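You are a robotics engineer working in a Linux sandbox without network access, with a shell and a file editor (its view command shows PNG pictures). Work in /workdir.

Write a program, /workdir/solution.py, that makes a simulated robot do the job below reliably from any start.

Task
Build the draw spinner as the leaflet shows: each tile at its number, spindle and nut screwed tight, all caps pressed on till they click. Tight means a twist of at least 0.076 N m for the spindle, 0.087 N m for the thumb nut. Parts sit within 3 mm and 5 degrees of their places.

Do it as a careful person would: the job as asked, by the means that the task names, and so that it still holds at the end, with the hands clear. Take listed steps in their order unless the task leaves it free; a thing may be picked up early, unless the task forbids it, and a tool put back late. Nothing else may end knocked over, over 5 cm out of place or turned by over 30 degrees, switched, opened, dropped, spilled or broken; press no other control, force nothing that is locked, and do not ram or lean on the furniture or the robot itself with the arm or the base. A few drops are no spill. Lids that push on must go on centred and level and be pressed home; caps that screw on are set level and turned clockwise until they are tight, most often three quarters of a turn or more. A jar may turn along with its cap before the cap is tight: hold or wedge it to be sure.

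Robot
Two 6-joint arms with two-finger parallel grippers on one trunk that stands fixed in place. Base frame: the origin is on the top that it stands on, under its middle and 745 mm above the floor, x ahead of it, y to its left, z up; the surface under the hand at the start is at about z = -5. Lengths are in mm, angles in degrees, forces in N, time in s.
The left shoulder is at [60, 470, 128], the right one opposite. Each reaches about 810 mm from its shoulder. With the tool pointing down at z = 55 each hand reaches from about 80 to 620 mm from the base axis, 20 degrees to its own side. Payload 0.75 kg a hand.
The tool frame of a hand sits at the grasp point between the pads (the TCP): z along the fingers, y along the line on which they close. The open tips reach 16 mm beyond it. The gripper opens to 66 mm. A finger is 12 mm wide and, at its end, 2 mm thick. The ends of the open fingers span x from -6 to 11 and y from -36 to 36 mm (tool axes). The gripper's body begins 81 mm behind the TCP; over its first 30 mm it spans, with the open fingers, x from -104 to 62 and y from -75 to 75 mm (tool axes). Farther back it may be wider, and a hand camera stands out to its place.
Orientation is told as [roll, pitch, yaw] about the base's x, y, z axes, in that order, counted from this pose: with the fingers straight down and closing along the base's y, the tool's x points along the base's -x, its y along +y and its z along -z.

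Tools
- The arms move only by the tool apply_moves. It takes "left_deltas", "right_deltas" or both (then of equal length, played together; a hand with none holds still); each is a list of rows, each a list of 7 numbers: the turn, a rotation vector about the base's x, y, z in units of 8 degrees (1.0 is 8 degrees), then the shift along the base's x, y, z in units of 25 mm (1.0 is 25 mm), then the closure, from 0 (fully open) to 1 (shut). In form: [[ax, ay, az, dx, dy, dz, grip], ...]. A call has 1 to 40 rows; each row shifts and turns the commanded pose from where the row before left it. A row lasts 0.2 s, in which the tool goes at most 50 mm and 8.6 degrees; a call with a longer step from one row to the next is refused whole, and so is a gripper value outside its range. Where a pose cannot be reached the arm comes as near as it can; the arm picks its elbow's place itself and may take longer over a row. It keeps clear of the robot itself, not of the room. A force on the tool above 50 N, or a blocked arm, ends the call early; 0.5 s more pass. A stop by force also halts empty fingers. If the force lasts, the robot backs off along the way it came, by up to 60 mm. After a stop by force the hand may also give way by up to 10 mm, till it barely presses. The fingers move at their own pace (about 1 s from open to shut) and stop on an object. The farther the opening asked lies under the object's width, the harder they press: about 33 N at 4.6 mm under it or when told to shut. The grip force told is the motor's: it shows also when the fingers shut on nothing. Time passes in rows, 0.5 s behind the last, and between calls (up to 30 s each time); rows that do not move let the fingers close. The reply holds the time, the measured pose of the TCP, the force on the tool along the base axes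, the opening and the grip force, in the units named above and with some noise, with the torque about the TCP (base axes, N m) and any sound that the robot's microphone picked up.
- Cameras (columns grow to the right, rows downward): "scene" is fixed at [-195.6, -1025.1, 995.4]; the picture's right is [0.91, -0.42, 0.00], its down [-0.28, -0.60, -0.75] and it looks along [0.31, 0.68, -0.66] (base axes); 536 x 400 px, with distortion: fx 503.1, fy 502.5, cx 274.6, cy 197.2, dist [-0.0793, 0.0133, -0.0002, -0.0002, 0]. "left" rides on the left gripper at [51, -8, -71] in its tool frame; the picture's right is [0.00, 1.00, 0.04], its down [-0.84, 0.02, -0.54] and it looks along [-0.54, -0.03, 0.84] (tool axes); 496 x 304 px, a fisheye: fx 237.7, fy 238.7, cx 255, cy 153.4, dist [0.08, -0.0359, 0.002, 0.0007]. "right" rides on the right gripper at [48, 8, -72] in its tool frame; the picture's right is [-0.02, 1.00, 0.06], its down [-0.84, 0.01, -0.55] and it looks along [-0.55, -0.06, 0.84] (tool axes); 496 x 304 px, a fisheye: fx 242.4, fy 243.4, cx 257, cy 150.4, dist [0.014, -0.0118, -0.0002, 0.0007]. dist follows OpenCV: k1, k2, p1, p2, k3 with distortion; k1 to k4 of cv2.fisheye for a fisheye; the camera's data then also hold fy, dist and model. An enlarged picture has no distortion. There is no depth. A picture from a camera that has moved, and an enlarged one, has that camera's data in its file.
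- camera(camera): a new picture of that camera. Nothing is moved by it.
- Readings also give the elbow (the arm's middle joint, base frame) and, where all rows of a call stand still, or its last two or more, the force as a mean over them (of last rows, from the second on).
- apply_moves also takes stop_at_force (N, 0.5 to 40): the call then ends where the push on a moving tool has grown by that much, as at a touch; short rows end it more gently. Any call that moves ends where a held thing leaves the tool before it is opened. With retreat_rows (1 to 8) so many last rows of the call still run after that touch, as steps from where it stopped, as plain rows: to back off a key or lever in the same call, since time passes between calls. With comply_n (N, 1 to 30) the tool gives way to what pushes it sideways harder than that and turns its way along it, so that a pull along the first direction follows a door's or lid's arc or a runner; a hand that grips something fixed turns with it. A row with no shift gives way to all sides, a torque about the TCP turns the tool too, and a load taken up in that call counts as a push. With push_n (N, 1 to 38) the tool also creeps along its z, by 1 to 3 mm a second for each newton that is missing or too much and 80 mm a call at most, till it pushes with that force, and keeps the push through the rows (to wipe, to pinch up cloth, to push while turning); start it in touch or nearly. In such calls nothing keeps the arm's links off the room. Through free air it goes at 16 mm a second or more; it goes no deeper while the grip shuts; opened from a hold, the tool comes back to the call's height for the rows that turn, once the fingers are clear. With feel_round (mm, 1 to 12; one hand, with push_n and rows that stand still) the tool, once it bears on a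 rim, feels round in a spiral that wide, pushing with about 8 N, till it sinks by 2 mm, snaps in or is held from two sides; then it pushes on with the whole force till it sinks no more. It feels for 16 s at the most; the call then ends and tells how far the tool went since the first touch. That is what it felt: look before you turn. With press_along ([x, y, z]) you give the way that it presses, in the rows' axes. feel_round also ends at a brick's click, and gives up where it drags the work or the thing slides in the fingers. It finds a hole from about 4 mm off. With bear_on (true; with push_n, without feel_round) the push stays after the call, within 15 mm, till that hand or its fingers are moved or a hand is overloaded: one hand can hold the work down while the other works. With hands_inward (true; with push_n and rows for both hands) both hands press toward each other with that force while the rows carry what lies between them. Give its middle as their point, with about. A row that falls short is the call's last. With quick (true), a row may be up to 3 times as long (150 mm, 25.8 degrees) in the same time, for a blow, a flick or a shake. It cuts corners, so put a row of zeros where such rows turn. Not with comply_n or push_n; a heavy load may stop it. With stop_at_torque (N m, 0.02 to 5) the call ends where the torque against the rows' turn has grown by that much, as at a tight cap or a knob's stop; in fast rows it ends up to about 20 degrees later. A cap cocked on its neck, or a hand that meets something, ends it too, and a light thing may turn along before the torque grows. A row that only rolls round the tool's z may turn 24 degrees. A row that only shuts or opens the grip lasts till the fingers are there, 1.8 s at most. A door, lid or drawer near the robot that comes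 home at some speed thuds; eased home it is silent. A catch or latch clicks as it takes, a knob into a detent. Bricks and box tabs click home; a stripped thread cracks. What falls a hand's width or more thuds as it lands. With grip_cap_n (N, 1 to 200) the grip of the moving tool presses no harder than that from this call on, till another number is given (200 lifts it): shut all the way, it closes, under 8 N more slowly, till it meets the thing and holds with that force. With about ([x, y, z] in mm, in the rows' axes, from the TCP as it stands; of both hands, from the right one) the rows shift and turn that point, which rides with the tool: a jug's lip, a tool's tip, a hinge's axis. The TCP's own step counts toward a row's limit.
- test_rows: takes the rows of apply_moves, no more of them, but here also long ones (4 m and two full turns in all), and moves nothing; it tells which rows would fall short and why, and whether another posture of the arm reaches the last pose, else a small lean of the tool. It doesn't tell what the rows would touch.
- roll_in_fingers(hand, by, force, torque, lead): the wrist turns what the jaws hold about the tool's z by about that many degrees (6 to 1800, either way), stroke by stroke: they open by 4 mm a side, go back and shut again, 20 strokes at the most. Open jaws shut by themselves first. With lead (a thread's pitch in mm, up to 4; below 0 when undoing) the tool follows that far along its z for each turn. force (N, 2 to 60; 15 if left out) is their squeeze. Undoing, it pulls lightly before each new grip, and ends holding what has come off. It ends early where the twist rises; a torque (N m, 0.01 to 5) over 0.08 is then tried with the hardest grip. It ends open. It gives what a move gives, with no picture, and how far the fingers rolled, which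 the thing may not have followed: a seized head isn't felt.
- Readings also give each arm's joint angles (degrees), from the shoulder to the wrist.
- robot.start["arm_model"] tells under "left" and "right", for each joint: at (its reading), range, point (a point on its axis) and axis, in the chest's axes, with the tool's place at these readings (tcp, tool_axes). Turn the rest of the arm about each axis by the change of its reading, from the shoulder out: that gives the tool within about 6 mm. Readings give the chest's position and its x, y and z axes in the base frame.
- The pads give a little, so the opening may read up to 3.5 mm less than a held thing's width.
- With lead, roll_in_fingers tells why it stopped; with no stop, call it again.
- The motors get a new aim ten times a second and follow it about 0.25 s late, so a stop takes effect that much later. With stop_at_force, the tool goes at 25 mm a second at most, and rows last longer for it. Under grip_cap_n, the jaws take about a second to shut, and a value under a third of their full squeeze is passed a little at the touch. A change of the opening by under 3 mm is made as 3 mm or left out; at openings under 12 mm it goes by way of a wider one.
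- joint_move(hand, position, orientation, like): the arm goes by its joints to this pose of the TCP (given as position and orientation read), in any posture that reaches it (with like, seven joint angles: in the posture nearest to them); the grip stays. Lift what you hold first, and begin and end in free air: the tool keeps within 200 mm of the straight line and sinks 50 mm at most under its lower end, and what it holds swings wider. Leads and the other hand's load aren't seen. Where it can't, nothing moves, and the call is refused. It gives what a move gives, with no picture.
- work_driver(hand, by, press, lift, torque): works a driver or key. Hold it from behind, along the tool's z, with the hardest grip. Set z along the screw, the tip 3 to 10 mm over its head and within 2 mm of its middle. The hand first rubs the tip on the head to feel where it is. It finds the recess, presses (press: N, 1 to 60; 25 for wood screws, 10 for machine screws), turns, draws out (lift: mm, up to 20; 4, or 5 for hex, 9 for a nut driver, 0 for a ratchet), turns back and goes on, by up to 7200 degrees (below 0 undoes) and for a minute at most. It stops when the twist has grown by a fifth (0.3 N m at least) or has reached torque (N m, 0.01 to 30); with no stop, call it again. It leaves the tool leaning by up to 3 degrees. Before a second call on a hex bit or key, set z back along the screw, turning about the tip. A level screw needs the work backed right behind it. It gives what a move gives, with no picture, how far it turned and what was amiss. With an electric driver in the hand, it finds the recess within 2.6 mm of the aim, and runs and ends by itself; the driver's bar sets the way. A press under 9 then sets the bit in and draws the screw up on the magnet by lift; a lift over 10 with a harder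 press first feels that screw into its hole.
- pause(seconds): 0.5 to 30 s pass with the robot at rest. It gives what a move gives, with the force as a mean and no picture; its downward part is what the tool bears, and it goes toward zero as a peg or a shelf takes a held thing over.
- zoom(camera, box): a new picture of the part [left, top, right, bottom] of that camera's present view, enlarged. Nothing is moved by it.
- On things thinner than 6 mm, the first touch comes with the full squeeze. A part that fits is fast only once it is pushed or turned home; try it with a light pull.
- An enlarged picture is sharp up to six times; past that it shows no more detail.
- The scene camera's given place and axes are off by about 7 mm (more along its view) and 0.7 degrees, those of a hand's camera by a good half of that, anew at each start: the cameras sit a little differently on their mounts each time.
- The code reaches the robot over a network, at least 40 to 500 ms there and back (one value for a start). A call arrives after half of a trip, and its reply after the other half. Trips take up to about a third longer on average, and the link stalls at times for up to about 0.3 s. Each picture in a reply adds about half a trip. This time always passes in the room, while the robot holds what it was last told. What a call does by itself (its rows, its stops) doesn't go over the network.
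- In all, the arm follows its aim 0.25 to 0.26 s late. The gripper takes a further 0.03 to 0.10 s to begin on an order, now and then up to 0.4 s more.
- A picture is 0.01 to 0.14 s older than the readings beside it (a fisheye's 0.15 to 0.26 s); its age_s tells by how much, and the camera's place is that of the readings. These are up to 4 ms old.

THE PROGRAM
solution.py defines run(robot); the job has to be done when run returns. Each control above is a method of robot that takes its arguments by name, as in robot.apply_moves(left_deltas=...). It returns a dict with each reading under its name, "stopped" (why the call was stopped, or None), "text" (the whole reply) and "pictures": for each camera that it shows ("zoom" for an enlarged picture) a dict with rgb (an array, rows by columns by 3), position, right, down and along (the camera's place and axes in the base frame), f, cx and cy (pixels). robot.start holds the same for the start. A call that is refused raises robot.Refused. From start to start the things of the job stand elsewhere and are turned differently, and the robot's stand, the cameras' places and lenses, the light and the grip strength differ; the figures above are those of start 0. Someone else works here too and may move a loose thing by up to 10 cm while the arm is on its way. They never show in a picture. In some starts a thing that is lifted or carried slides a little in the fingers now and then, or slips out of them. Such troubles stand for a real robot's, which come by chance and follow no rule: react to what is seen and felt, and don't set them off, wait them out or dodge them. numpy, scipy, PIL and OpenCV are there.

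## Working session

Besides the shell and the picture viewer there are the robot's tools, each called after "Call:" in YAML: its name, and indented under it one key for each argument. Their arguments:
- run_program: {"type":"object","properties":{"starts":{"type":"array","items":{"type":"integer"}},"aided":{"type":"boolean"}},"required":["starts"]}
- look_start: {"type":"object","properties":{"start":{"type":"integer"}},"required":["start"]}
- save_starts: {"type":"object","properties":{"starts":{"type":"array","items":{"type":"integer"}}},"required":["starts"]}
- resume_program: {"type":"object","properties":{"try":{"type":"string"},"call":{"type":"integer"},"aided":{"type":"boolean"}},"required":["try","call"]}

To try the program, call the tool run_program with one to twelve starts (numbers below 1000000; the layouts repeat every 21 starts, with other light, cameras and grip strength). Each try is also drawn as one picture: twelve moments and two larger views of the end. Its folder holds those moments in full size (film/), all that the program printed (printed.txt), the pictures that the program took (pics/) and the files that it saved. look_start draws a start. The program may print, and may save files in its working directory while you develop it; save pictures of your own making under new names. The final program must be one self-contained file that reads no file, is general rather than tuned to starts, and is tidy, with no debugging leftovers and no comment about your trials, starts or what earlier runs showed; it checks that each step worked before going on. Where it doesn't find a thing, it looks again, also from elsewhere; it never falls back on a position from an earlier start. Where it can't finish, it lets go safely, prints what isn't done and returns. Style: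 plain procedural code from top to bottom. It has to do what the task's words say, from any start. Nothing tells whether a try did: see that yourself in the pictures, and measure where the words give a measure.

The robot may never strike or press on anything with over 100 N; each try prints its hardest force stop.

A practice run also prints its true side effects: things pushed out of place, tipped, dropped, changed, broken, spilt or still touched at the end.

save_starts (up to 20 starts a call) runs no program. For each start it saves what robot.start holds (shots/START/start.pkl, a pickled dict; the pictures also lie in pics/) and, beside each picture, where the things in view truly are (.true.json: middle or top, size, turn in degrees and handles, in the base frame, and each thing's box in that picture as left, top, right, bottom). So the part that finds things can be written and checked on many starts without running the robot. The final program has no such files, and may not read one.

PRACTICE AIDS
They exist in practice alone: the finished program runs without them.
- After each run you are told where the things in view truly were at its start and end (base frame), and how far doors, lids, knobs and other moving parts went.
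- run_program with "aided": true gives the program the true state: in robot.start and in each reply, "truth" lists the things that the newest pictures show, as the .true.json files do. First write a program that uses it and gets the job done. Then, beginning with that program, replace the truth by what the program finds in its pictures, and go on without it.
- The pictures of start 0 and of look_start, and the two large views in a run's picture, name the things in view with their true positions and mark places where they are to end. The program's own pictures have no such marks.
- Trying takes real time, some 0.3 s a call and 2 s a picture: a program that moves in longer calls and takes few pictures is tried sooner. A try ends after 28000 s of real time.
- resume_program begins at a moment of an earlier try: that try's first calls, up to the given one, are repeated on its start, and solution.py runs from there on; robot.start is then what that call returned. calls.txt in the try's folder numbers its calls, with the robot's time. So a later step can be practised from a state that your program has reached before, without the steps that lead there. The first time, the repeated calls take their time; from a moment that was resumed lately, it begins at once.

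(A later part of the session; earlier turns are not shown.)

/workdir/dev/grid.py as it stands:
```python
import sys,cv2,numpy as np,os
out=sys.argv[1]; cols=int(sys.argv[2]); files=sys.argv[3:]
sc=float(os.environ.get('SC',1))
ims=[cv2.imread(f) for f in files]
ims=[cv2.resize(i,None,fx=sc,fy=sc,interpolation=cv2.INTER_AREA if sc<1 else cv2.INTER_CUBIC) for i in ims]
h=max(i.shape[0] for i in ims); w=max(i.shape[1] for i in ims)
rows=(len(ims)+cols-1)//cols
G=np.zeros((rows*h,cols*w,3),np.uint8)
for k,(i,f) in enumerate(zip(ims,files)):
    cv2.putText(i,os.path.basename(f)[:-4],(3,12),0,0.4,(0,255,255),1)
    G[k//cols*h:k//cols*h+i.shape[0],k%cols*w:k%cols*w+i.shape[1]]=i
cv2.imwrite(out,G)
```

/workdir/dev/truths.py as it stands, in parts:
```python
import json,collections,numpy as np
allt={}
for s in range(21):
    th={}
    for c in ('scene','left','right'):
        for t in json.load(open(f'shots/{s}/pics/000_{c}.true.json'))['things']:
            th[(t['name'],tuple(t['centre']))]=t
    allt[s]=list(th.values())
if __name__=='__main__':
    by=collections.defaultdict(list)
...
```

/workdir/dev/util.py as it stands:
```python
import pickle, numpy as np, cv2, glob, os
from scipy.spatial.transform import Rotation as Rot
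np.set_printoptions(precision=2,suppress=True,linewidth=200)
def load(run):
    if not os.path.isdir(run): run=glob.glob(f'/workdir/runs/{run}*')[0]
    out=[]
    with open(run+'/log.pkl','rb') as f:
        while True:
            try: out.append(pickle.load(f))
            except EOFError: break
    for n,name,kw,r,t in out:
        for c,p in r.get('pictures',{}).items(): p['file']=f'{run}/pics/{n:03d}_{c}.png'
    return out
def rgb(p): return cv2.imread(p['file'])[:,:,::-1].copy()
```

```bash
cd /workdir && python3 - <<'E'
import sys; sys.path.insert(0,'dev')
from util import *
for s in (19,40,61):
    L=load(f'006_start{s}'); print(L[-1][-1], os.path.getmtime(f'runs/006_start{s}/log.pkl')%10000)
    print([ (r['pictures']['zoom']['f'],r['pictures']['zoom']['cx'],r['pictures']['zoom']['cy']) for n,name,kw,r,t in L if name=='zoom'][::28])
    for h in ('left','right'):
        p=L[0][3]['pictures'][h]; print(p['f'],p['cx'],p['cy'],p['dist'],p['model'])
for s in range(21):
    d=pickle.load(open(f'shots/{s}/start.pkl','rb'))
    out=[]
    for h in ('left','right'):
        p=d['pictures'][h]; R=Rot.from_euler('xyz',d[h+'_orientation'],degrees=True).as_matrix()@np.diag([-1,1,-1])
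        out+= [p['rgb'].shape[:2],p['f'],p['model'],R.T@(p['position']-d[h+'_position']),R.T@p['along']]
    print(s,*out)
E
SC=0.62 python3 dev/grid.py dev/out/a.png 5 $(ls runs/006_start19/pics/*zoom.png | sed -n '1p;3p;4p;11p;12p;14p;18p;20p;22p;24p;25,29p')
```

```text
185.9192545413971 6305.721139431
[(201.8, 217.2, 239.7), (479.3, 198.3, 308.9), (536.2, 242.2, 302.0)]
259.6 252.9 146.0 [ 0.04 -0.03 -0.    0.  ] fisheye
238.4 236.6 148.0 [ 0.06 -0.03  0.    0.  ] fisheye
164.5653154850006 6284.830154180527
[(220.2, 255.0, 233.4), (506.8, 243.8, 296.6), (480.7, 230.5, 316.9)]
237.8 248.6 151.6 [ 0.07 -0.03 -0.   -0.  ] fisheye
245.5 253.5 143.8 [ 0.06 -0.02  0.    0.  ] fisheye
173.39416360855103 6293.957809448242
[(194.0, 221.4, 253.2), (452.8, 202.3, 326.3), (484.1, 248.7, 322.8)]
242.4 255.3 154.1 [ 0.03 -0.01  0.    0.  ] fisheye
229.4 238.2 154.7 [ 0.06 -0.02 -0.   -0.  ] fisheye
0 (304, 496) 237.7 fisheye [ 52.19  -8.26 -70.96] [-0.54 -0.03  0.84] (304, 496) 242.4 fisheye [ 47.69   8.11 -71.36] [-0.55 -0.06  0.84]
1 (304, 496) 255.2 fisheye [ 45.86   2.91 -67.73] [-0.64  0.07  0.77] (304, 496) 243.1 fisheye [ 50.82   2.23 -69.23] [-0.55  0.01  0.83]
2 (304, 496) 228.0 fisheye [ 54.09  -9.64 -72.76] [-0.58 -0.02  0.82] (304, 496) 252.5 fisheye [ 45.73   6.19 -68.07] [-0.52 -0.    0.86]
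3 (304, 496) 242.8 fisheye [ 53.62  -4.38 -67.16] [-0.5   0.07  0.86] (304, 496) 250.3 fisheye [ 53.52   1.9  -70.01] [-0.57 -0.05  0.82]
4 (304, 496) 237.0 fisheye [ 48.26   0.04 -67.76] [-0.52  0.05  0.85] (304, 496) 244.6 fisheye [ 53.96   5.02 -71.85] [-0.52 -0.05  0.85]
5 (304, 496) 236.2 fisheye [ 53.39  -2.51 -70.63] [-0.63 -0.03  0.78] (304, 496) 239.2 fisheye [ 51.11   8.06 -66.02] [-0.56 -0.04  0.83]
6 (304, 496) 227.7 fisheye [ 57.2    1.35 -71.5 ] [-0.54 -0.04  0.84] (304, 496) 252.7 fisheye [ 51.39   7.2  -66.62] [-0.58 -0.07  0.81]
7 (304, 496) 262.1 fisheye [ 53.62  -1.1  -71.4 ] [-0.63  0.01  0.78] (304, 496) 244.3 fisheye [ 49.01   8.25 -68.19] [-0.54  0.    0.84]
8 (304, 496) 246.5 fisheye [ 51.26   0.51 -68.7 ] [-0.55  0.03  0.83] (304, 496) 229.5 fisheye [ 43.87   4.34 -66.  ] [-0.5   0.02  0.86]
9 (304, 496) 235.0 fisheye [ 53.54  -8.56 -72.25] [-0.53  0.08  0.85] (304, 496) 242.8 fisheye [ 50.74  -1.23 -65.7 ] [-0.57 -0.05  0.82]
10 (304, 496) 226.3 fisheye [ 48.68  -5.76 -68.56] [-0.62  0.07  0.78] (304, 496) 231.1 fisheye [ 50.05   0.01 -71.44] [-0.56 -0.04  0.82]
11 (304, 496) 229.3 fisheye [ 48.74  -5.89 -72.66] [-0.57 -0.01  0.82] (304, 496) 254.4 fisheye [ 57.32   2.35 -71.24] [-0.52  0.03  0.85]
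12 (304, 496) 228.6 fisheye [ 50.74  -7.17 -71.65] [-0.63 -0.01  0.78] (304, 496) 248.3 fisheye [ 50.02   2.5  -71.56] [-0.62 -0.07  0.78]
13 (304, 496) 235.9 fisheye [ 52.24  -2.23 -71.44] [-0.52  0.03  0.85] (304, 496) 260.9 fisheye [ 47.94   2.93 -65.88] [-0.6  -0.05  0.8 ]
14 (304, 496) 258.4 fisheye [ 51.74  -1.13 -70.62] [-0.51 -0.04  0.86] (304, 496) 249.2 fisheye [ 50.38   6.64 -68.03] [-0.63 -0.07  0.78]
15 (304, 496) 246.8 fisheye [ 51.38   2.75 -68.85] [-0.55 -0.02  0.83] (304, 496) 257.2 fisheye [ 51.95   5.66 -66.39] [-0.56  0.    0.83]
16 (304, 496) 230.4 fisheye [ 48.43   1.44 -72.6 ] [-0.53  0.04  0.85] (304, 496) 247.1 fisheye [ 53.08   8.74 -69.29] [-0.56  0.01  0.83]
17 (304, 496) 236.9 fisheye [ 45.41  -3.62 -67.45] [-0.6   0.04  0.8 ] (304, 496) 255.1 fisheye [ 52.86  -3.19 -71.35] [-0.58 -0.06  0.81]
18 (304, 496) 254.3 fisheye [ 47.9    0.1  -67.61] [-0.59  0.01  0.81] (304, 496) 246.8 fisheye [ 53.14   3.41 -71.63] [-0.64 -0.05  0.77]
19 (304, 496) 259.6 fisheye [ 49.38  -6.03 -67.55] [-0.51  0.04  0.86] (304, 496) 238.4 fisheye [ 49.9   -0.58 -70.13] [-0.55 -0.06  0.83]
20 (304, 496) 254.4 fisheye [ 52.59  -5.11 -69.08] [-0.61 -0.03  0.79] (304, 496) 249.6 fisheye [ 54.2    7.71 -69.16] [-0.6  -0.05  0.79]
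```

View /workdir/dev/out/a.png

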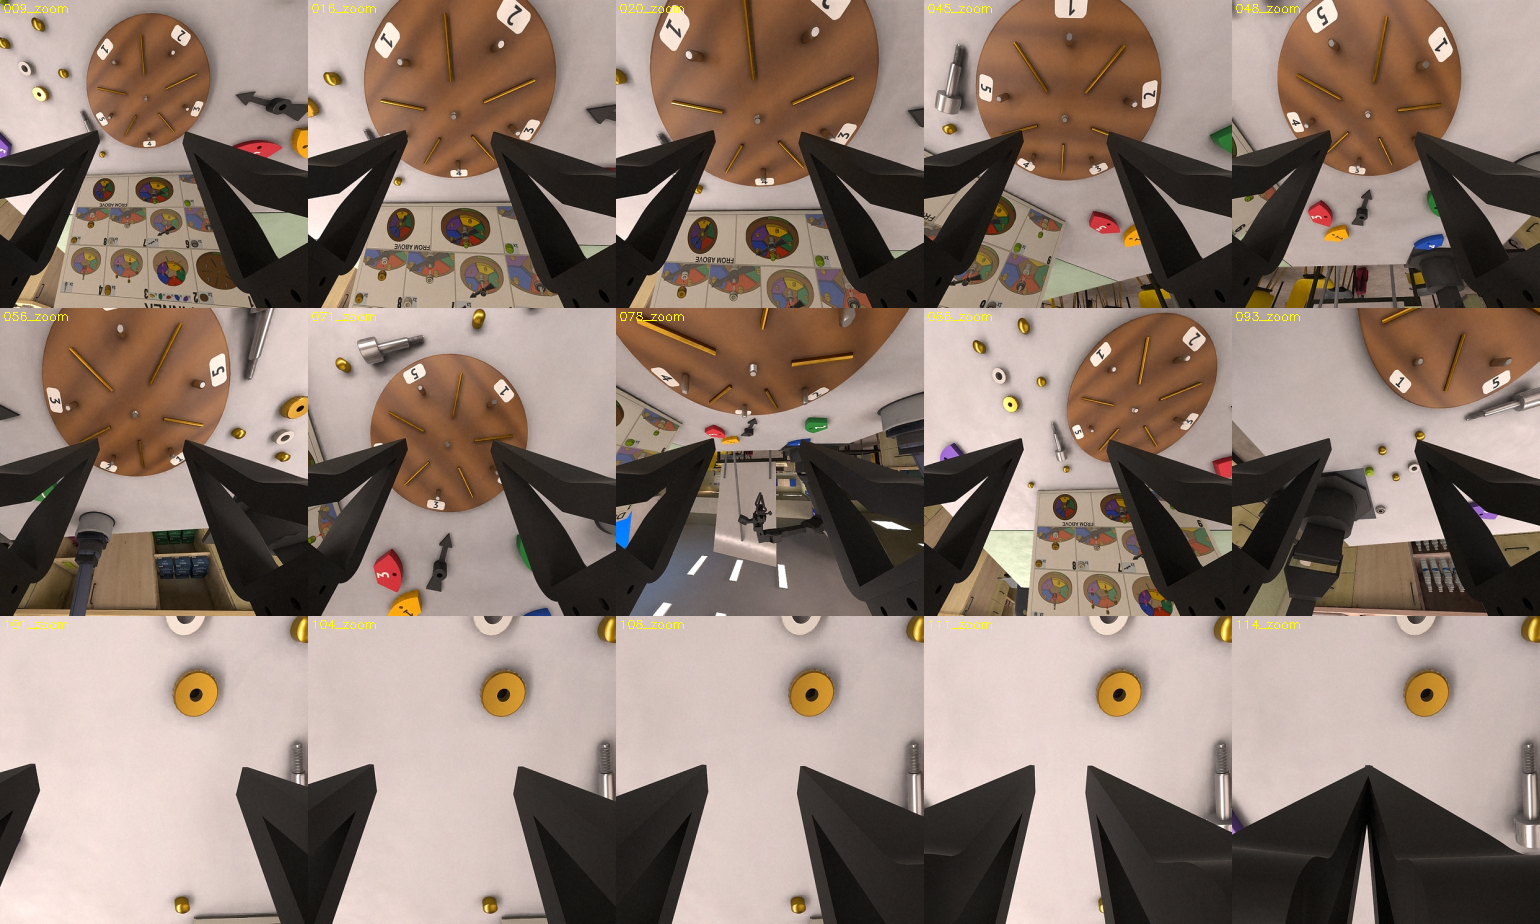

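```bash
cd /workdir && cat > dev/a1.py <<'E'
from util import *
from scipy.optimize import least_squares
from scipy import ndimage as ni
def camT(p):
    T=np.eye(4); T[:3,:3]=Rot.from_matrix(np.array([p['right'],p['down'],p['along']]).T).as_matrix(); T[:3,3]=p['position']; return T
def proj(p,T,P):
    Q=(np.asarray(P,float)-T[:3,3])@T[:3,:3]
    return Q[...,:2]/Q[...,2:]*p['f']+[p['cx'],p['cy']]
def pert(T,x):
    U=T.copy(); U[:3,:3]=Rot.from_rotvec(x[:3]).as_matrix()@T[:3,:3]; U[:3,3]+=x[3:6]; return U
def rect(p,T,im,c,z,half,res,yaw=0):
    g=np.arange(-half,half+1e-6,res); X,Y=np.meshgrid(g,-g)
    cs,sn=np.cos(yaw),np.sin(yaw)
    uv=proj(p,T,np.dstack([c[0]+cs*X-sn*Y,c[1]+sn*X+cs*Y,X*0+z])).astype(np.float32)
    return cv2.remap(im,uv[...,0],uv[...,1],cv2.INTER_CUBIC)
def labels(im):
    f=im.astype(float); br=((f[...,0]-f[...,2])/(f.sum(2)+1)>0.15)
    wh=f.min(2)>170
    lab,n=ni.label(wh); out=[]
    for k,s in enumerate(ni.find_objects(lab)):
        m=lab==k+1
        if not 25<m.sum()<6000: continue
        pts=np.argwhere(m)[:,::-1]
        if pts.min()==0 or pts.max()==495: continue
        hull=np.zeros(m.shape,np.uint8); cv2.fillConvexPoly(hull,cv2.convexHull(pts.astype(np.int32)),1)
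        ring=ni.binary_dilation(hull,iterations=3)&~ni.binary_dilation(hull,iterations=1)
        if br[ring].mean()>0.75: out.append(np.argwhere(hull).mean(0)[::-1])
    return np.array(out)
if __name__=='__main__':
    L=load('006_start19'); Z=[r['pictures']['zoom'] for n,name,kw,r,t in L if name=='zoom']
    outs=[]
    for i in (0,10,17):
        p=Z[i]; im=rgb(p); T=camT(p); uv=labels(im)
        a=np.radians(-47+180-72*np.arange(5)); P=np.c_[331+106*np.cos(a),-128+106*np.sin(a),24+0*a]
        q=proj(p,T,P); j=np.linalg.norm(uv[:,None]-q[None],axis=2).argmin(1)
        s=least_squares(lambda x:(proj(p,pert(T,x),P[j])-uv).ravel(),np.zeros(6))
        print(len(uv),np.degrees(s.x[:3]),s.x[3:],s.fun)
        outs.append(rect(p,pert(T,s.x),im,(331,-128),24,130,0.5,np.radians(-47+180)))
    cv2.imwrite('/workdir/dev/out/a.png',np.hstack(outs)[:,:,::-1])
E
cd dev; python3 a1.py
```

```text
[ WARN:0@0.232] global loadsave.cpp:275 findDecoder imread_('/workdir/runs/006_start19/pics/008_zoom.png'): can't open/read file: check file path/integrity
Traceback (most recent call last):
  File "/workdir/dev/a1.py", line 33, in <module>
    p=Z[i]; im=rgb(p); T=camT(p); uv=labels(im)
               ~~~^^^
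  File "/workdir/dev/util.py", line 14, in rgb
    def rgb(p): return cv2.imread(p['file'])[:,:,::-1].copy()
                       ~~~~~~~~~~~~~~~~~~~~~^^^^^^^^^^
TypeError: 'NoneType' object is not subscriptable
```

View /workdir/dev/out/a.png

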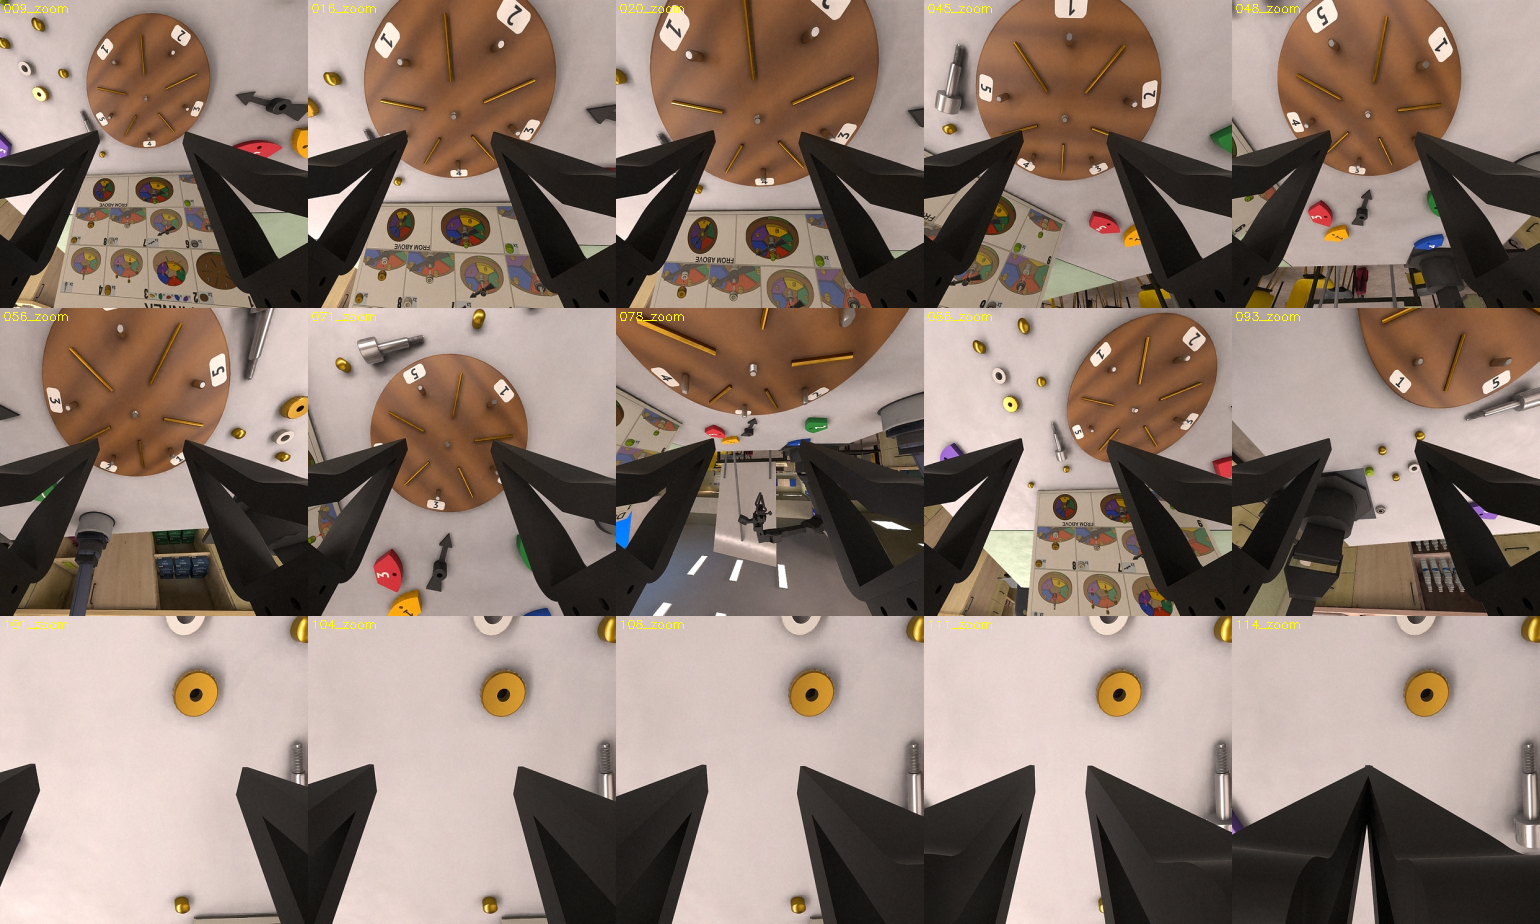

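```bash
cd /workdir/dev && python3 - <<'E'
s=open('util.py').read()
s=s.replace("""    for n,name,kw,r,t in out:
        for c,p in r.get('pictures',{}).items(): p['file']=f'{run}/pics/{n:03d}_{c}.png'
""","""    import json
    files=sorted(glob.glob(run+'/pics/*.json'),key=lambda f:int(os.path.basename(f).split('_')[0]))
    meta=[(f,json.load(open(f))) for f in files if 'true' not in f]
    for n,name,kw,r,t in out:
        for c,p in r.get('pictures',{}).items():
            for k,(f,m) in enumerate(meta):
                if f.endswith(c+'.json') and np.allclose(m['position'],p['position']) and m['f']==p['f'] and m['cx']==p['cx']:
                    p['file']=f[:-4]+'png'; del meta[k]; break
""")
open('util.py','w').write(s)
E
python3 a1.py
```

```text
4 [  4.17   0.22 -18.97] [-1.2  -3.45 -2.33] [ 0.92  0.57  0.01  1.22  0.59 -1.49 -1.91 -0.8 ]
5 [-22.     2.7  -19.59] [  1.25  83.47 -18.44] [  7.04   7.38  11.91  -0.19  -9.02  16.    -9.4   39.67  -6.38 -59.2 ]
4 [-32.09   5.75 -14.07] [ 11.39  92.36 -62.33] [  0.     0.    -0.     0.   -42.82  56.63  42.82 -56.63]
```

```bash
cd /workdir/dev && sed -i 's/-47+180-72/-47-90-72/; s/np.radians(-47+180)/np.radians(-47)/' a1.py && python3 a1.py
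```

```text
4 [ 4.06  0.87 -0.98] [  3.86 -19.5   -2.33] [ 0.92  0.57  0.01  1.22  0.59 -1.49 -1.91 -0.8 ]
5 [-22.05  -0.78  -1.81] [-11.16  70.02 -18.44] [  7.04   7.38  11.92  -0.19  -9.02  16.    -9.4   39.67  -6.38 -59.2 ]
4 [-32.52   0.66   3.44] [-10.32  93.32 -62.33] [  0.     0.    -0.     0.   -42.82  56.63  42.82 -56.63]
```

View /workdir/dev/out/a.png

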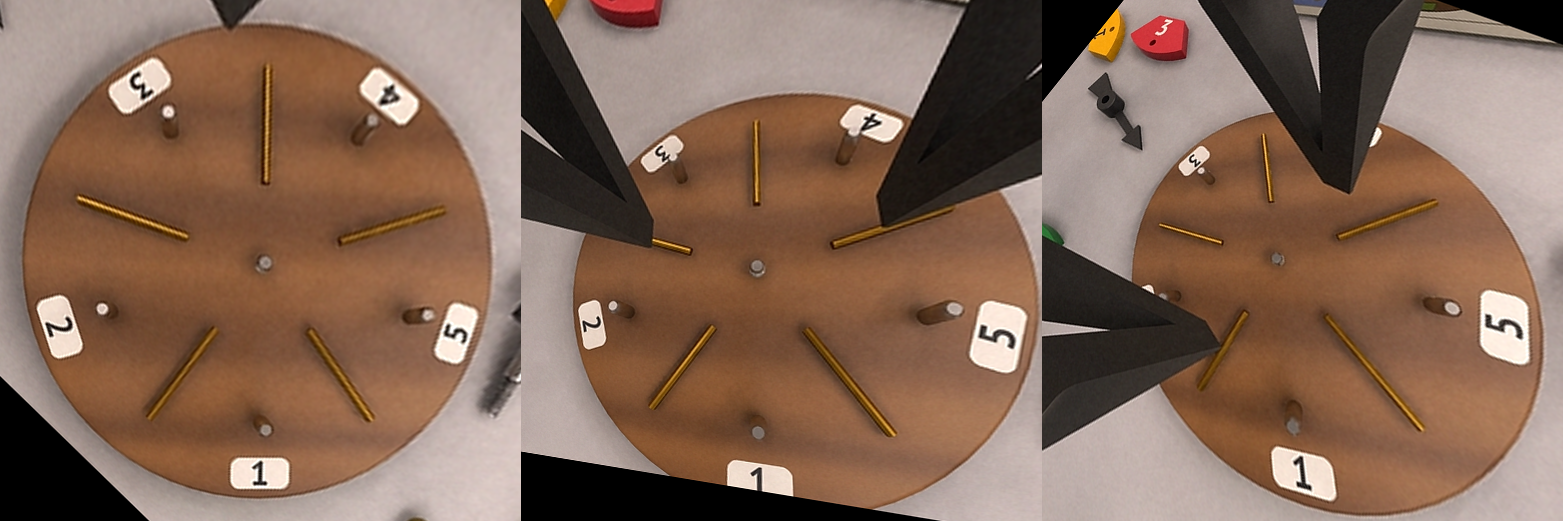

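```bash
cd /workdir/dev && cat > a2.py <<'E'
from a1 import *
def sample(F,uv): return cv2.remap(F,uv[...,0].astype(np.float32),uv[...,1].astype(np.float32),cv2.INTER_LINEAR,borderMode=cv2.BORDER_CONSTANT,borderValue=np.nan)
def find_edges(F,uv,n,reach,least):
    s=np.arange(-reach-2,reach+2.01,0.5)
    prof=sample(F,uv[:,None]+s[None,:,None]*n[:,None])
    g=ni.gaussian_filter1d(prof,1.6,axis=1,order=1,mode='nearest',truncate=2.5)*-2
    bad=np.isnan(g); g=np.nan_to_num(g)
    k=(g*np.exp(-0.5*(s/(reach*1.2))**2))[:,3:-3].argmax(1)+3; i=np.arange(len(k))
    a,b,c=g[i,k-1],g[i,k],g[i,k+1]
    off=s[k]+0.5*np.clip(0.5*(a-c)/np.minimum(a-2*b+c,-1e-9),-1,1)
    return uv+off[:,None]*n,(b>least)&~bad[i,k-1]&~bad[i,k+1]
def label_pts(r=106,w=29.5,h=16):
    u=np.linspace(-1,1,9)*(w/2-4); v=np.linspace(-1,1,4)*(h/2-4)
    P=[(r+h/2,a,0,1) for a in u]+[(r-h/2,a,0,-1) for a in u]+[(r+a,w/2,-1,0) for a in v]+[(r+a,-w/2,1,0) for a in v]
    P=np.array(P); Ps=[];Ts=[]
    for k in range(5):
        R=Rot.from_euler('z',-72*k,degrees=True).as_matrix()
        Ps.append(np.c_[P[:,:2],0*P[:,0]]@R.T); Ts.append(np.c_[P[:,2:],0*P[:,0]]@R.T)
    return np.vstack(Ps),np.vstack(Ts)
def rim_pts(eye,Rr=120,fil=4):
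    a=np.linspace(0,2*np.pi,120,endpoint=False); e=np.c_[np.cos(a),np.sin(a),0*a]; t=np.c_[-np.sin(a),np.cos(a),0*a]
    C=e*(Rr-fil)+[0,0,-fil]; d=eye-C; dr=(d*e).sum(1); dz=d[:,2]
    ang=np.arctan2(dz,dr)-np.arccos(fil/np.hypot(dr,dz))
    P=C+fil*(np.cos(ang)[:,None]*e+np.sin(ang)[:,None]*[0,0,1])
    return P,t,ang>0
def normals(p,T,P,t):
    uv=proj(p,T,P); d=proj(p,T,P+0.1*t)-uv; d/=np.linalg.norm(d,axis=1)[:,None]
    return uv,np.c_[-d[:,1],d[:,0]]
def feats(im):
    f=im.astype(np.float32); dark=ni.binary_dilation(ni.binary_opening((f.max(2)<75)&(f.max(2)-f.min(2)<22),iterations=3),iterations=2)
    W=f[...,2]/255; B=(f[...,0]-f[...,2])/255-f[...,2]/255
    W[dark]=np.nan; B[dark]=np.nan
    return W,B
GEO=[106,29.5,16,120,4]
def fit_base(p,T,im,sched=((25,0),(12,0),(8,12),(4,6),(3,3),(2,2)),geo=GEO):
    W,B=feats(im); T0=T; x=np.zeros(6)
    for rr,lr in sched:
        T=pert(T0,x); obs=[]
        P,t,vis=rim_pts(T[:3,3],*geo[3:]); uv,n=normals(p,T,P,t); q,ok=find_edges(B,uv,n,rr,0.06); ok&=vis&(((P-T[:3,3])@T[:3,2])>20); obs.append((P[ok],q[ok],n[ok])); o1=ok
        if lr:
            P,t=label_pts(*geo[:3]); uv,n=normals(p,T,P,t); q,ok=find_edges(W,uv,n,lr,0.08); ok&=(((P-T[:3,3])@T[:3,2])>20); obs.append((P[ok],q[ok],n[ok]))
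        P,q,n=[np.vstack(a) for a in zip(*obs)]
        s=least_squares(lambda x:np.r_[((proj(p,pert(T0,x),P)-q)*n).sum(1),x[:3]/0.06*rr/20,x[3:]/10*rr/20],x,loss='cauchy',f_scale=rr/6,x_scale=[.01]*3+[1]*3); x=s.x
    return pert(T0,x),s.fun[:-6],(o1,ok,q,n)
if __name__=='__main__':
    import sys
    TB=np.eye(4); TB[:3,:3]=Rot.from_euler('z',-137,degrees=True).as_matrix(); TB[:3,3]=[331,-128,24]
    for st in (19,40,61):
        L=load(f'006_start{st}'); res=[]; k=0; outs=[]
        for n,name,kw,r,t in L:
            if name=='pause': last=r
            if name=='zoom' and kw['box'][0]==60:
                p=r['pictures']['zoom']; im=rgb(p); T=camT(p); h=kw['camera']
                U,f,ob=fit_base(p,np.linalg.inv(TB)@T,im); U=TB@U
                D=U@np.linalg.inv(T); tcp=np.array(last[h+'_position'])
                if st==19: print(k,h,tcp,len(f),'rms %.2f'%(1.48*np.median(abs(f))),'rot',Rot.from_matrix(D[:3,:3]).as_rotvec(degrees=True),'cam',U[:3,3]-T[:3,3],'tcp',D[:3,:3]@tcp+D[:3,3]-tcp)
                res.append(dict(h=h,p=p,T=T,U=U,last=last,ob=ob,rms=1.48*np.median(abs(f)))); k+=1
                if k in (1,11,18): outs.append(rect(p,U,im,(331,-128),24,130,0.5,np.radians(-47)))
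        pickle.dump(res,open(f'out/fit{st}.pkl','wb'))
    cv2.imwrite('/workdir/dev/out/a.png',np.hstack(outs)[:,:,::-1])
E
python3 a2.py
```

```text
0 right [ 329.1 -132.3  219.7] 246 rms 0.14 rot [ 0.05  0.33 -0.2 ] cam [ 1.74  0.9  -0.28] tcp [ 1.34  0.79 -0.56]
1 right [ 272.6 -128.2  147.6] 186 rms 0.11 rot [ 0.04  0.24 -0.17] cam [ 1.67  1.02 -0.73] tcp [ 1.38  0.92 -0.93]
2 right [ 326.3 -131.6  120.3] 179 rms 0.13 rot [ 0.14  0.3  -0.2 ] cam [ 1.47  0.85 -0.16] tcp [ 1.11  0.86 -0.42]
3 right [ 329.5 -127.7   95. ] 154 rms 0.13 rot [ 0.16  0.27 -0.16] cam [ 1.42  0.75 -0.41] tcp [ 1.09  0.8  -0.65]
4 right [327.1 -72.8  98.5] 137 rms 0.16 rot [ 0.05  0.42 -0.06] cam [2.14 0.76 0.17] tcp [ 1.61  0.78 -0.2 ]
5 right [ 328.5 -188.1   96.4] 159 rms 0.14 rot [-0.01  0.34 -0.15] cam [ 1.63  1.44 -0.38] tcp [ 1.2   1.29 -0.68]
6 right [ 258.3 -134.5   97.6] 168 rms 0.15 rot [ 0.01  0.29 -0.16] cam [ 1.96  1.51 -0.31] tcp [ 1.61  1.38 -0.56]
7 right [ 326.1 -134.9   99.9] 158 rms 0.14 rot [ 0.12  0.27 -0.16] cam [ 1.29  1.12 -0.39] tcp [ 0.96  1.13 -0.63]
8 right [ 356.7 -132.9  101.1] 138 rms 0.14 rot [-0.23  0.52 -0.26] cam [ 2.39  2.13 -0.12] tcp [ 1.75  1.62 -0.57]
9 right [ 329.4 -130.9   96.9] 157 rms 0.14 rot [ 0.15  0.28 -0.18] cam [ 1.63  0.82 -0.45] tcp [ 1.28  0.85 -0.7 ]
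10 right [ 326.6 -130.8  121.3] 200 rms 0.15 rot [-0.14  0.6  -0.2 ] cam [ 0.19  1.4  -0.18] tcp [-0.44  1.11 -0.61]
11 right [ 326.8 -130.2  126. ] 185 rms 0.11 rot [-0.35  0.65 -0.13] cam [-0.94  0.36 -0.25] tcp [-1.63 -0.06 -0.51]
12 right [ 327.8 -131.2  130.3] 174 rms 0.13 rot [-0.7   0.63 -0.15] cam [-0.75 -0.8  -0.38] tcp [-1.44 -1.56 -0.37]
13 right [ 329.6 -131.8  129.8] 177 rms 0.17 rot [-0.64  0.24 -0.12] cam [-0.31 -2.36 -0.48] tcp [-0.6  -3.02 -0.25]
14 right [ 329.2 -127.2  126.1] 176 rms 0.11 rot [-0.34  0.62 -0.16] cam [-0.96  0.43 -0.13] tcp [-1.59  0.03 -0.38]
15 right [ 332.  -131.2  125.4] 181 rms 0.16 rot [ 0.08  0.29 -0.16] cam [ 1.38  0.81 -0.52] tcp [ 1.02  0.77 -0.77]
16 right [ 329.4 -132.1  126.5] 180 rms 0.13 rot [-0.1  -0.   -0.19] cam [ 2.61 -0.56 -0.62] tcp [ 2.46 -0.77 -0.54]
17 right [ 331.4 -129.3  131.2] 172 rms 0.12 rot [-0.37  0.57 -0.38] cam [-1.    0.38 -0.58] tcp [-1.67 -0.14 -0.7 ]
18 right [ 329.8 -128.3  126.3] 151 rms 0.13 rot [-0.43  0.83  0.27] cam [-0.57  1.24 -0.05] tcp [-1.56  0.89 -0.57]
19 right [ 329.6 -166.2  129.6] 142 rms 0.10 rot [0.02 0.62 0.61] cam [-1.48  1.28  0.22] tcp [-2.46  1.25  0.28]
20 right [ 328.7 -132.3  129.6] 190 rms 0.12 rot [-0.36  0.59 -0.29] cam [-0.89  0.23 -0.53] tcp [-1.32 -0.29 -1.05]
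21 right [ 330.  -247.1  196.8] 194 rms 0.13 rot [-0.07  0.41 -0.2 ] cam [ 1.21  1.92 -0.18] tcp [ 0.71  1.66 -0.53]
22 right [ 271.3 -325.8  203.7] 61 rms 0.09 rot [-0.04  0.38 -0.26] cam [ 3.18 -0.39  0.34] tcp [ 2.52 -0.56  0.2 ]
23 right [ 210.9 -229.8  154.5] 91 rms 0.13 rot [ 0.22 -0.13 -0.2 ] cam [ 2.32 -3.87 -0.48] tcp [ 2.3  -3.58 -0.69]
24 left [325.8  16.7 231.4] 155 rms 0.23 rot [-0.14  0.79 -3.07] cam [ 4.99  4.58 -0.72] tcp [ 4.29  1.77 -1.41]
25 left [265.2  18.2 152.4] 85 rms 0.18 rot [-0.21  0.85 -3.06] cam [ 4.58  5.02 -0.75] tcp [ 3.87  2.17 -1.49]
26 left [321.8  20.7 130.3] 69 rms 0.14 rot [ 1.43  0.85 -2.55] cam [ 3.19 -1.2   0.69] tcp [ 2.45 -1.7   0.11]
27 left [323.2  18.7 105.2] 56 rms 0.16 rot [ 0.81  0.84 -2.62] cam [ 3.49  1.25 -0.08] tcp [ 2.72 -0.05 -0.73]
28 left [321.8  78.3 104.2] 15 rms 0.04 rot [ 1.17 -0.2  -2.18] cam [0.16 0.49 0.23] tcp [ 0.66 -0.03  0.55]
29 left [322.4 -40.1 111.2] 92 rms 0.36 rot [-0.84  0.11  5.86] cam [-10.28  -3.35  -3.25] tcp [-11.22   0.68  -3.46]
30 left [253.7  19.3 105.6] 82 rms 0.19 rot [-0.2   0.79 -2.92] cam [ 4.29  4.42 -1.37] tcp [ 3.64  1.69 -2.06]
31 left [321.7  22.1 111.7] 56 rms 0.16 rot [ 0.86  0.88 -2.6 ] cam [3.55 0.85 0.15] tcp [ 2.78 -0.39 -0.52]
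32 left [351.6  21.3 112.2] 32 rms 0.13 rot [-0.7   0.93 -2.35] cam [ 4.52  4.04 -3.99] tcp [ 3.61  1.2  -4.84]
33 left [320.6  19.6 100.6] 49 rms 0.14 rot [ 0.98  1.   -2.76] cam [3.99 0.88 0.66] tcp [ 3.11 -0.32 -0.09]
34 left [320.4  18.9 132.7] 149 rms 0.23 rot [ 0.    0.62 -2.98] cam [ 5.39  1.63 -1.55] tcp [ 3.03 -0.27 -1.95]
35 left [319.8  18.6 141.5] 147 rms 0.23 rot [-0.02  0.38 -2.8 ] cam [ 3.57 -0.89 -2.34] tcp [ 0.71 -1.02 -2.33]
36 left [322.2  19.1 141.6] 139 rms 0.17 rot [-0.2   0.24 -2.78] cam [ 1.22 -1.96 -2.53] tcp [-0.84 -0.53 -2.26]
37 left [325.2  21.  141.6] 44 rms 0.10 rot [-0.94  0.57 -3.51] cam [ 0.15 -0.19 -6.23] tcp [-0.73  1.88 -5.66]
38 left [321.8  16.6 130.8] 144 rms 0.21 rot [-0.04  0.44 -2.77] cam [ 3.54 -0.77 -2.12] tcp [ 0.69 -0.88 -2.09]
39 left [326.2  19.1 131.2] 67 rms 0.16 rot [ 1.2   0.82 -2.59] cam [ 3.38 -0.47  0.38] tcp [ 2.7  -1.26 -0.19]
40 left [324.3  20.  137.4] 64 rms 0.11 rot [ 0.3  -1.   -3.21] cam [-4.55  2.94 -4.22] tcp [-0.77  2.06 -3.59]
41 left [325.1  21.  141.4] 117 rms 0.24 rot [-0.35  1.27 -2.93] cam [ 5.14  3.12 -1.01] tcp [ 3.33  0.8  -1.81]
42 left [320.6  19.5 131.9] 196 rms 0.22 rot [-0.46 -0.84 -2.53] cam [ 3.89  1.13 -2.41] tcp [ 2.28 -0.87 -1.45]
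43 left [320.5  58.9 135.5] 193 rms 0.20 rot [-0.52 -1.88 -1.77] cam [ 3.84 -0.41 -2.59] tcp [ 2.44 -1.78 -0.73]
44 left [319.7  22.8 140.3] 122 rms 0.17 rot [ 0.48  0.28 -2.9 ] cam [ 5.62  2.92 -1.21] tcp [ 3.91  0.44 -1.73]
45 left [322.2 136.9 208.5] 18 rms 0.03 rot [ 1.54 -0.14 -2.84] cam [-2.07 -1.35  2.39] tcp [ 0.05 -0.95  3.52]
46 left [270.1 210.4 212.8] 0 rms nan rot [-0.  0. -0.] cam [-0. -0.  0.] tcp [-0. -0.  0.]
47 left [270.1 210.4 212.8] 0 rms nan rot [-0.  0. -0.] cam [-0. -0.  0.] tcp [-0. -0.  0.]
numpy/_core/fromnumeric.py:3860: RuntimeWarning: Mean of empty slice.
  return _methods._mean(a, axis=axis, dtype=dtype,
numpy/_core/_methods.py:144: RuntimeWarning: invalid value encountered in scalar divide
  ret = ret.dtype.type(ret / rcount)
```

```bash
cd /workdir/dev && python3 - <<'E' 2>/dev/null
from util import *
L=load('006_start19')
for n,name,kw,r,t in L[:4]:
    print(n,name,{k:(len(v),np.array(v[0])) for k,v in kw.items()},r['left_position'],r['left_orientation'],r['left_joint angles'],r['stopped'],[l for l in r['text'].split('\n') if not l.startswith(('left_','right_','chest','time'))])
for st in (40,61):
    for k,e in enumerate(pickle.load(open(f'out/fit{st}.pkl','rb'))):
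        if k in (0,2,3,5,6,10,11,13,14,16,17,18,19,20,21,24,34,35,36,38,41,42,43):
            U,T,h=e['U'],e['T'],e['h']; D=U@np.linalg.inv(T); tcp=np.array(e['last'][h+'_position'])
            print(st,k,h[0],tcp,'%.2f'%e['rms'],'rot',Rot.from_matrix(D[:3,:3]).as_rotvec(degrees=True),'tcp',D[:3,:3]@tcp+D[:3,3]-tcp, np.array(e['last'][h+'_joint angles'])[[4,5,6]])
E
```

```text
0 start {} [346.3, 62.7, 214.7] [1.1, 0.8, -0.5] [54.9, 31.9, 0.0, 45.9, 0.0, 103.5, 54.4] None []
1 apply_moves {'left_deltas': (2, array([-0.07, -0.05,  0.03,  0.  ,  0.  ,  0.91,  0.  ]))} [346.8, 61.9, 262.2] [-0.1, -0.1, -0.3] [54.9, 36.9, 0.0, 27.5, 0.0, 115.5, 54.6] None ["left joints allow a turn about the tool's z of: [230.0, -120.0]"]
2 apply_moves {'left_deltas': (10, array([ 0.  ,  0.  ,  0.  , -0.19,  1.47,  0.  ,  0.  ]))} [300.3, 427.1, 267.8] [-0.9, 0.0, 0.2] [9.3, -21.4, 0.0, 104.0, 0.9, 97.2, 9.6] None ["left joints allow a turn about the tool's z of: [180.0, -160.0]"]
3 apply_moves {'right_deltas': (1, array([ 0.13, -0.11, -0.05,  0.  ,  0.  ,  0.65,  0.  ]))} [300.2, 427.1, 267.7] [-1.0, 0.0, 0.0] [9.3, -21.4, 0.0, 104.1, 1.0, 97.3, 9.4] None ["right joints allow a turn about the tool's z of: [120.0, -220.0]"]
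40 0 r [ 329.6 -130.6  217.2] 0.20 rot [-0.59 -0.11  0.35] tcp [-2.52  0.29 11.71] [-0.1 93.1 51.2]
40 2 r [ 325.6 -132.7  118.1] 0.14 rot [-0.54 -0.03  0.37] tcp [-1.74  0.54 11.84] [-0.2 74.8 51.9]
40 3 r [ 328.6 -129.1   94.7] 0.13 rot [-0.54  0.02  0.36] tcp [-1.77  0.57 11.72] [-0.2 69.8 51.9]
40 5 r [ 328.1 -188.8   96.9] 0.25 rot [-0.64  0.19  0.54] tcp [-1.23  1.03 11.78] [-0.2 67.9 46.4]
40 6 r [ 258.1 -133.6   99.5] 0.20 rot [-0.62  0.    0.43] tcp [-1.3   0.72 11.66] [-0.3 68.2 59.4]
40 10 r [ 325.8 -131.4  118.7] 0.17 rot [-0.5  -0.18  0.37] tcp [-1.88 -0.64 11.95] [ 0.6 77.1  6.5]
40 11 r [ 326.6 -131.1  124.2] 0.17 rot [-0.2  -0.01  0.56] tcp [-0.55 -2.33 12.04] [  1.   77.9 -38.6]
40 13 r [ 328.7 -132.7  128.8] 0.19 rot [0.05 0.38 0.52] tcp [ 2.8  -2.26 11.89] [   0.3   79.4 -127.2]
40 14 r [ 328.7 -128.1  125.1] 0.18 rot [-0.06  0.02  0.39] tcp [-0.39 -2.77 11.85] [  1.1  77.8 -39.7]
40 16 r [ 329.4 -131.5  124.1] 0.16 rot [-0.66  0.37  0.3 ] tcp [ 0.72  2.18 11.54] [ -1.1  77.5 112.2]
40 17 r [ 330.3 -129.6  129.3] 0.18 rot [-0.06  0.09  0.33] tcp [-0.42  1.24 12.03] [-10.   98.7 -33.4]
40 18 r [ 328.7 -128.4  125.2] 0.18 rot [-0.28  0.01  0.47] tcp [-0.49 -6.68  9.78] [ 23.5  54.6 -58.2]
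40 19 r [ 329.3 -168.   127.2] 0.15 rot [ 0.24 -0.21  0.5 ] tcp [-1.26 -9.93  6.21] [  64.    49.4 -103.3]
40 20 r [ 327.3 -133.4  127.7] 0.21 rot [-0.32 -0.05  0.3 ] tcp [-4.37 -2.92 10.74] [-17.6  62.8 -24.8]
40 21 r [ 329.2 -247.7  197.5] 0.23 rot [-0.79  0.18  0.28] tcp [-1.8   1.62 12.24] [-0.1 84.3 39.3]
40 24 l [323.7  16.  229.4] 0.16 rot [-0.28  0.43 -2.23] tcp [-0.03  4.92 -3.65] [  0.1 117.5  59.6]
40 34 l [319.6  16.9 130.3] 0.18 rot [-0.23  0.46 -2.16] tcp [ 2.    4.84 -3.87] [ 0.8 90.8 14.7]
40 35 l [320.4  17.  137.4] 0.19 rot [-0.32  0.48 -2.13] tcp [ 4.12  2.93 -4.78] [  1.2  92.1 -30.3]
40 36 l [321.3  16.1 138.5] 0.12 rot [-0.24  0.49 -2.17] tcp [ 4.7   0.16 -4.62] [  1.1  93.8 -75. ]
40 38 l [321.1  16.1 128.7] 0.21 rot [-0.34  0.52 -2.14] tcp [ 4.08  2.96 -4.87] [  1.2  92.6 -30.7]
40 41 l [323.9  19.1 139.1] 0.15 rot [-0.49  0.87 -2.17] tcp [ 0.47  5.6  -2.91] [  1.3 120.9  38.2]
40 42 l [320.8  17.5 130.3] 0.18 rot [-0.57 -0.73 -1.82] tcp [-0.03  1.96 -5.48] [33.4 56.4 10.4]
40 43 l [321.5  57.1 133.6] 0.19 rot [-0.58 -1.47 -1.23] tcp [-0.06 -0.69 -5.29] [ 76.2  49.1 -37.1]
61 0 r [ 327.1 -130.   217.7] 0.22 rot [-0.15  0.   -0.13] tcp [0.22 1.91 0.49] [ 0.  92.8 51.7]
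61 2 r [ 326.2 -131.1  119.7] 0.15 rot [-0.16  0.11 -0.08] tcp [0.93 2.2  0.31] [-0.1 75.  52. ]
61 3 r [ 329.1 -127.9   94.2] 0.15 rot [-0.17  0.2  -0.13] tcp [1.05 2.42 0.27] [-0.1 69.8 51.9]
61 5 r [ 329.  -186.9  100.1] 0.26 rot [-0.21  0.28  0.04] tcp [1.3  2.85 0.17] [-0.1 68.5 46.6]
61 6 r [ 258.4 -133.   102.3] 0.26 rot [-0.18  0.18 -0.01] tcp [1.68 2.62 0.12] [-0.2 68.6 59.5]
61 10 r [ 326.6 -130.4  121.3] 0.21 rot [-0.38  0.32 -0.14] tcp [-2.1   2.34  0.06] [ 0.7 77.5  6.3]
61 11 r [ 326.9 -130.5  124.1] 0.21 rot [-0.32  0.61 -0.12] tcp [-3.17 -0.32  0.87] [  1.1  78.2 -39.1]
61 13 r [ 330.1 -131.9  129.9] 0.26 rot [-0.7   0.33  0.07] tcp [-0.86 -5.04  0.87] [   0.    79.5 -127.1]
61 14 r [ 329.7 -126.8  126.8] 0.21 rot [-0.53  0.59 -0.28] tcp [-3.41  0.06  0.59] [  1.   77.9 -39.4]
61 16 r [ 329.4 -131.6  124.8] 0.17 rot [-0.45  0.02 -0.17] tcp [ 4.   -0.08  0.36] [ -1.   77.5 111.9]
61 17 r [ 330.2 -129.4  129.6] 0.18 rot [-0.35  0.34 -0.2 ] tcp [-3.61  0.02  0.24] [ -9.9  99.  -33.3]
61 18 r [ 329.5 -128.2  125.3] 0.19 rot [-0.52  0.73  0.26] tcp [-3.24  0.64  0.62] [ 23.1  55.  -57.8]
61 19 r [ 329.8 -167.1  128.8] 0.15 rot [-0.04  0.51  0.54] tcp [-3.86  0.82  1.37] [  63.3   49.8 -102.3]
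61 20 r [ 328.3 -133.8  128.3] 0.19 rot [-0.48  0.56 -0.19] tcp [-2.79 -0.05 -1.2 ] [-17.7  63.2 -24.9]
61 21 r [ 330.2 -246.9  197.7] 0.26 rot [-0.5   0.28 -0.18] tcp [0.53 3.83 0.91] [ 0.1 84.1 39. ]
61 24 l [323.7  15.7 229.3] 0.16 rot [-0.11  0.63 -2.49] tcp [2.86 0.14 0.51] [ -0.1 117.2  59.7]
61 34 l [321.1  16.2 132.3] 0.17 rot [-0.14  0.39 -2.46] tcp [ 0.91 -0.5   0.19] [ 0.8 91.  14.8]
61 35 l [320.2  16.7 138.9] 0.22 rot [-0.36  0.32 -2.39] tcp [-0.06  0.03 -0.34] [  1.3  92.6 -30.5]
61 36 l [320.9  17.1 139.3] 0.15 rot [-0.54  0.34 -2.41] tcp [-0.26  1.08 -0.35] [  1.2  93.9 -75. ]
61 38 l [321.2  15.9 128.1] 0.19 rot [-0.4   0.33 -2.38] tcp [ 0.03  0.   -0.29] [  1.4  92.  -31.2]
61 41 l [324.3  18.5 138. ] 0.23 rot [-0.28  0.93 -2.48] tcp [ 1.69 -0.46  0.25] [  1.5 120.2  38.3]
61 42 l [320.2  17.6 130.4] 0.17 rot [-0.51 -0.84 -2.1 ] tcp [ 1.27 -0.5   0.74] [33.5 56.  10.1]
61 43 l [321.2  56.5 133.1] 0.17 rot [-0.53 -1.63 -1.38] tcp [ 1.32 -0.27  0.98] [ 76.3  49.  -37.1]
```

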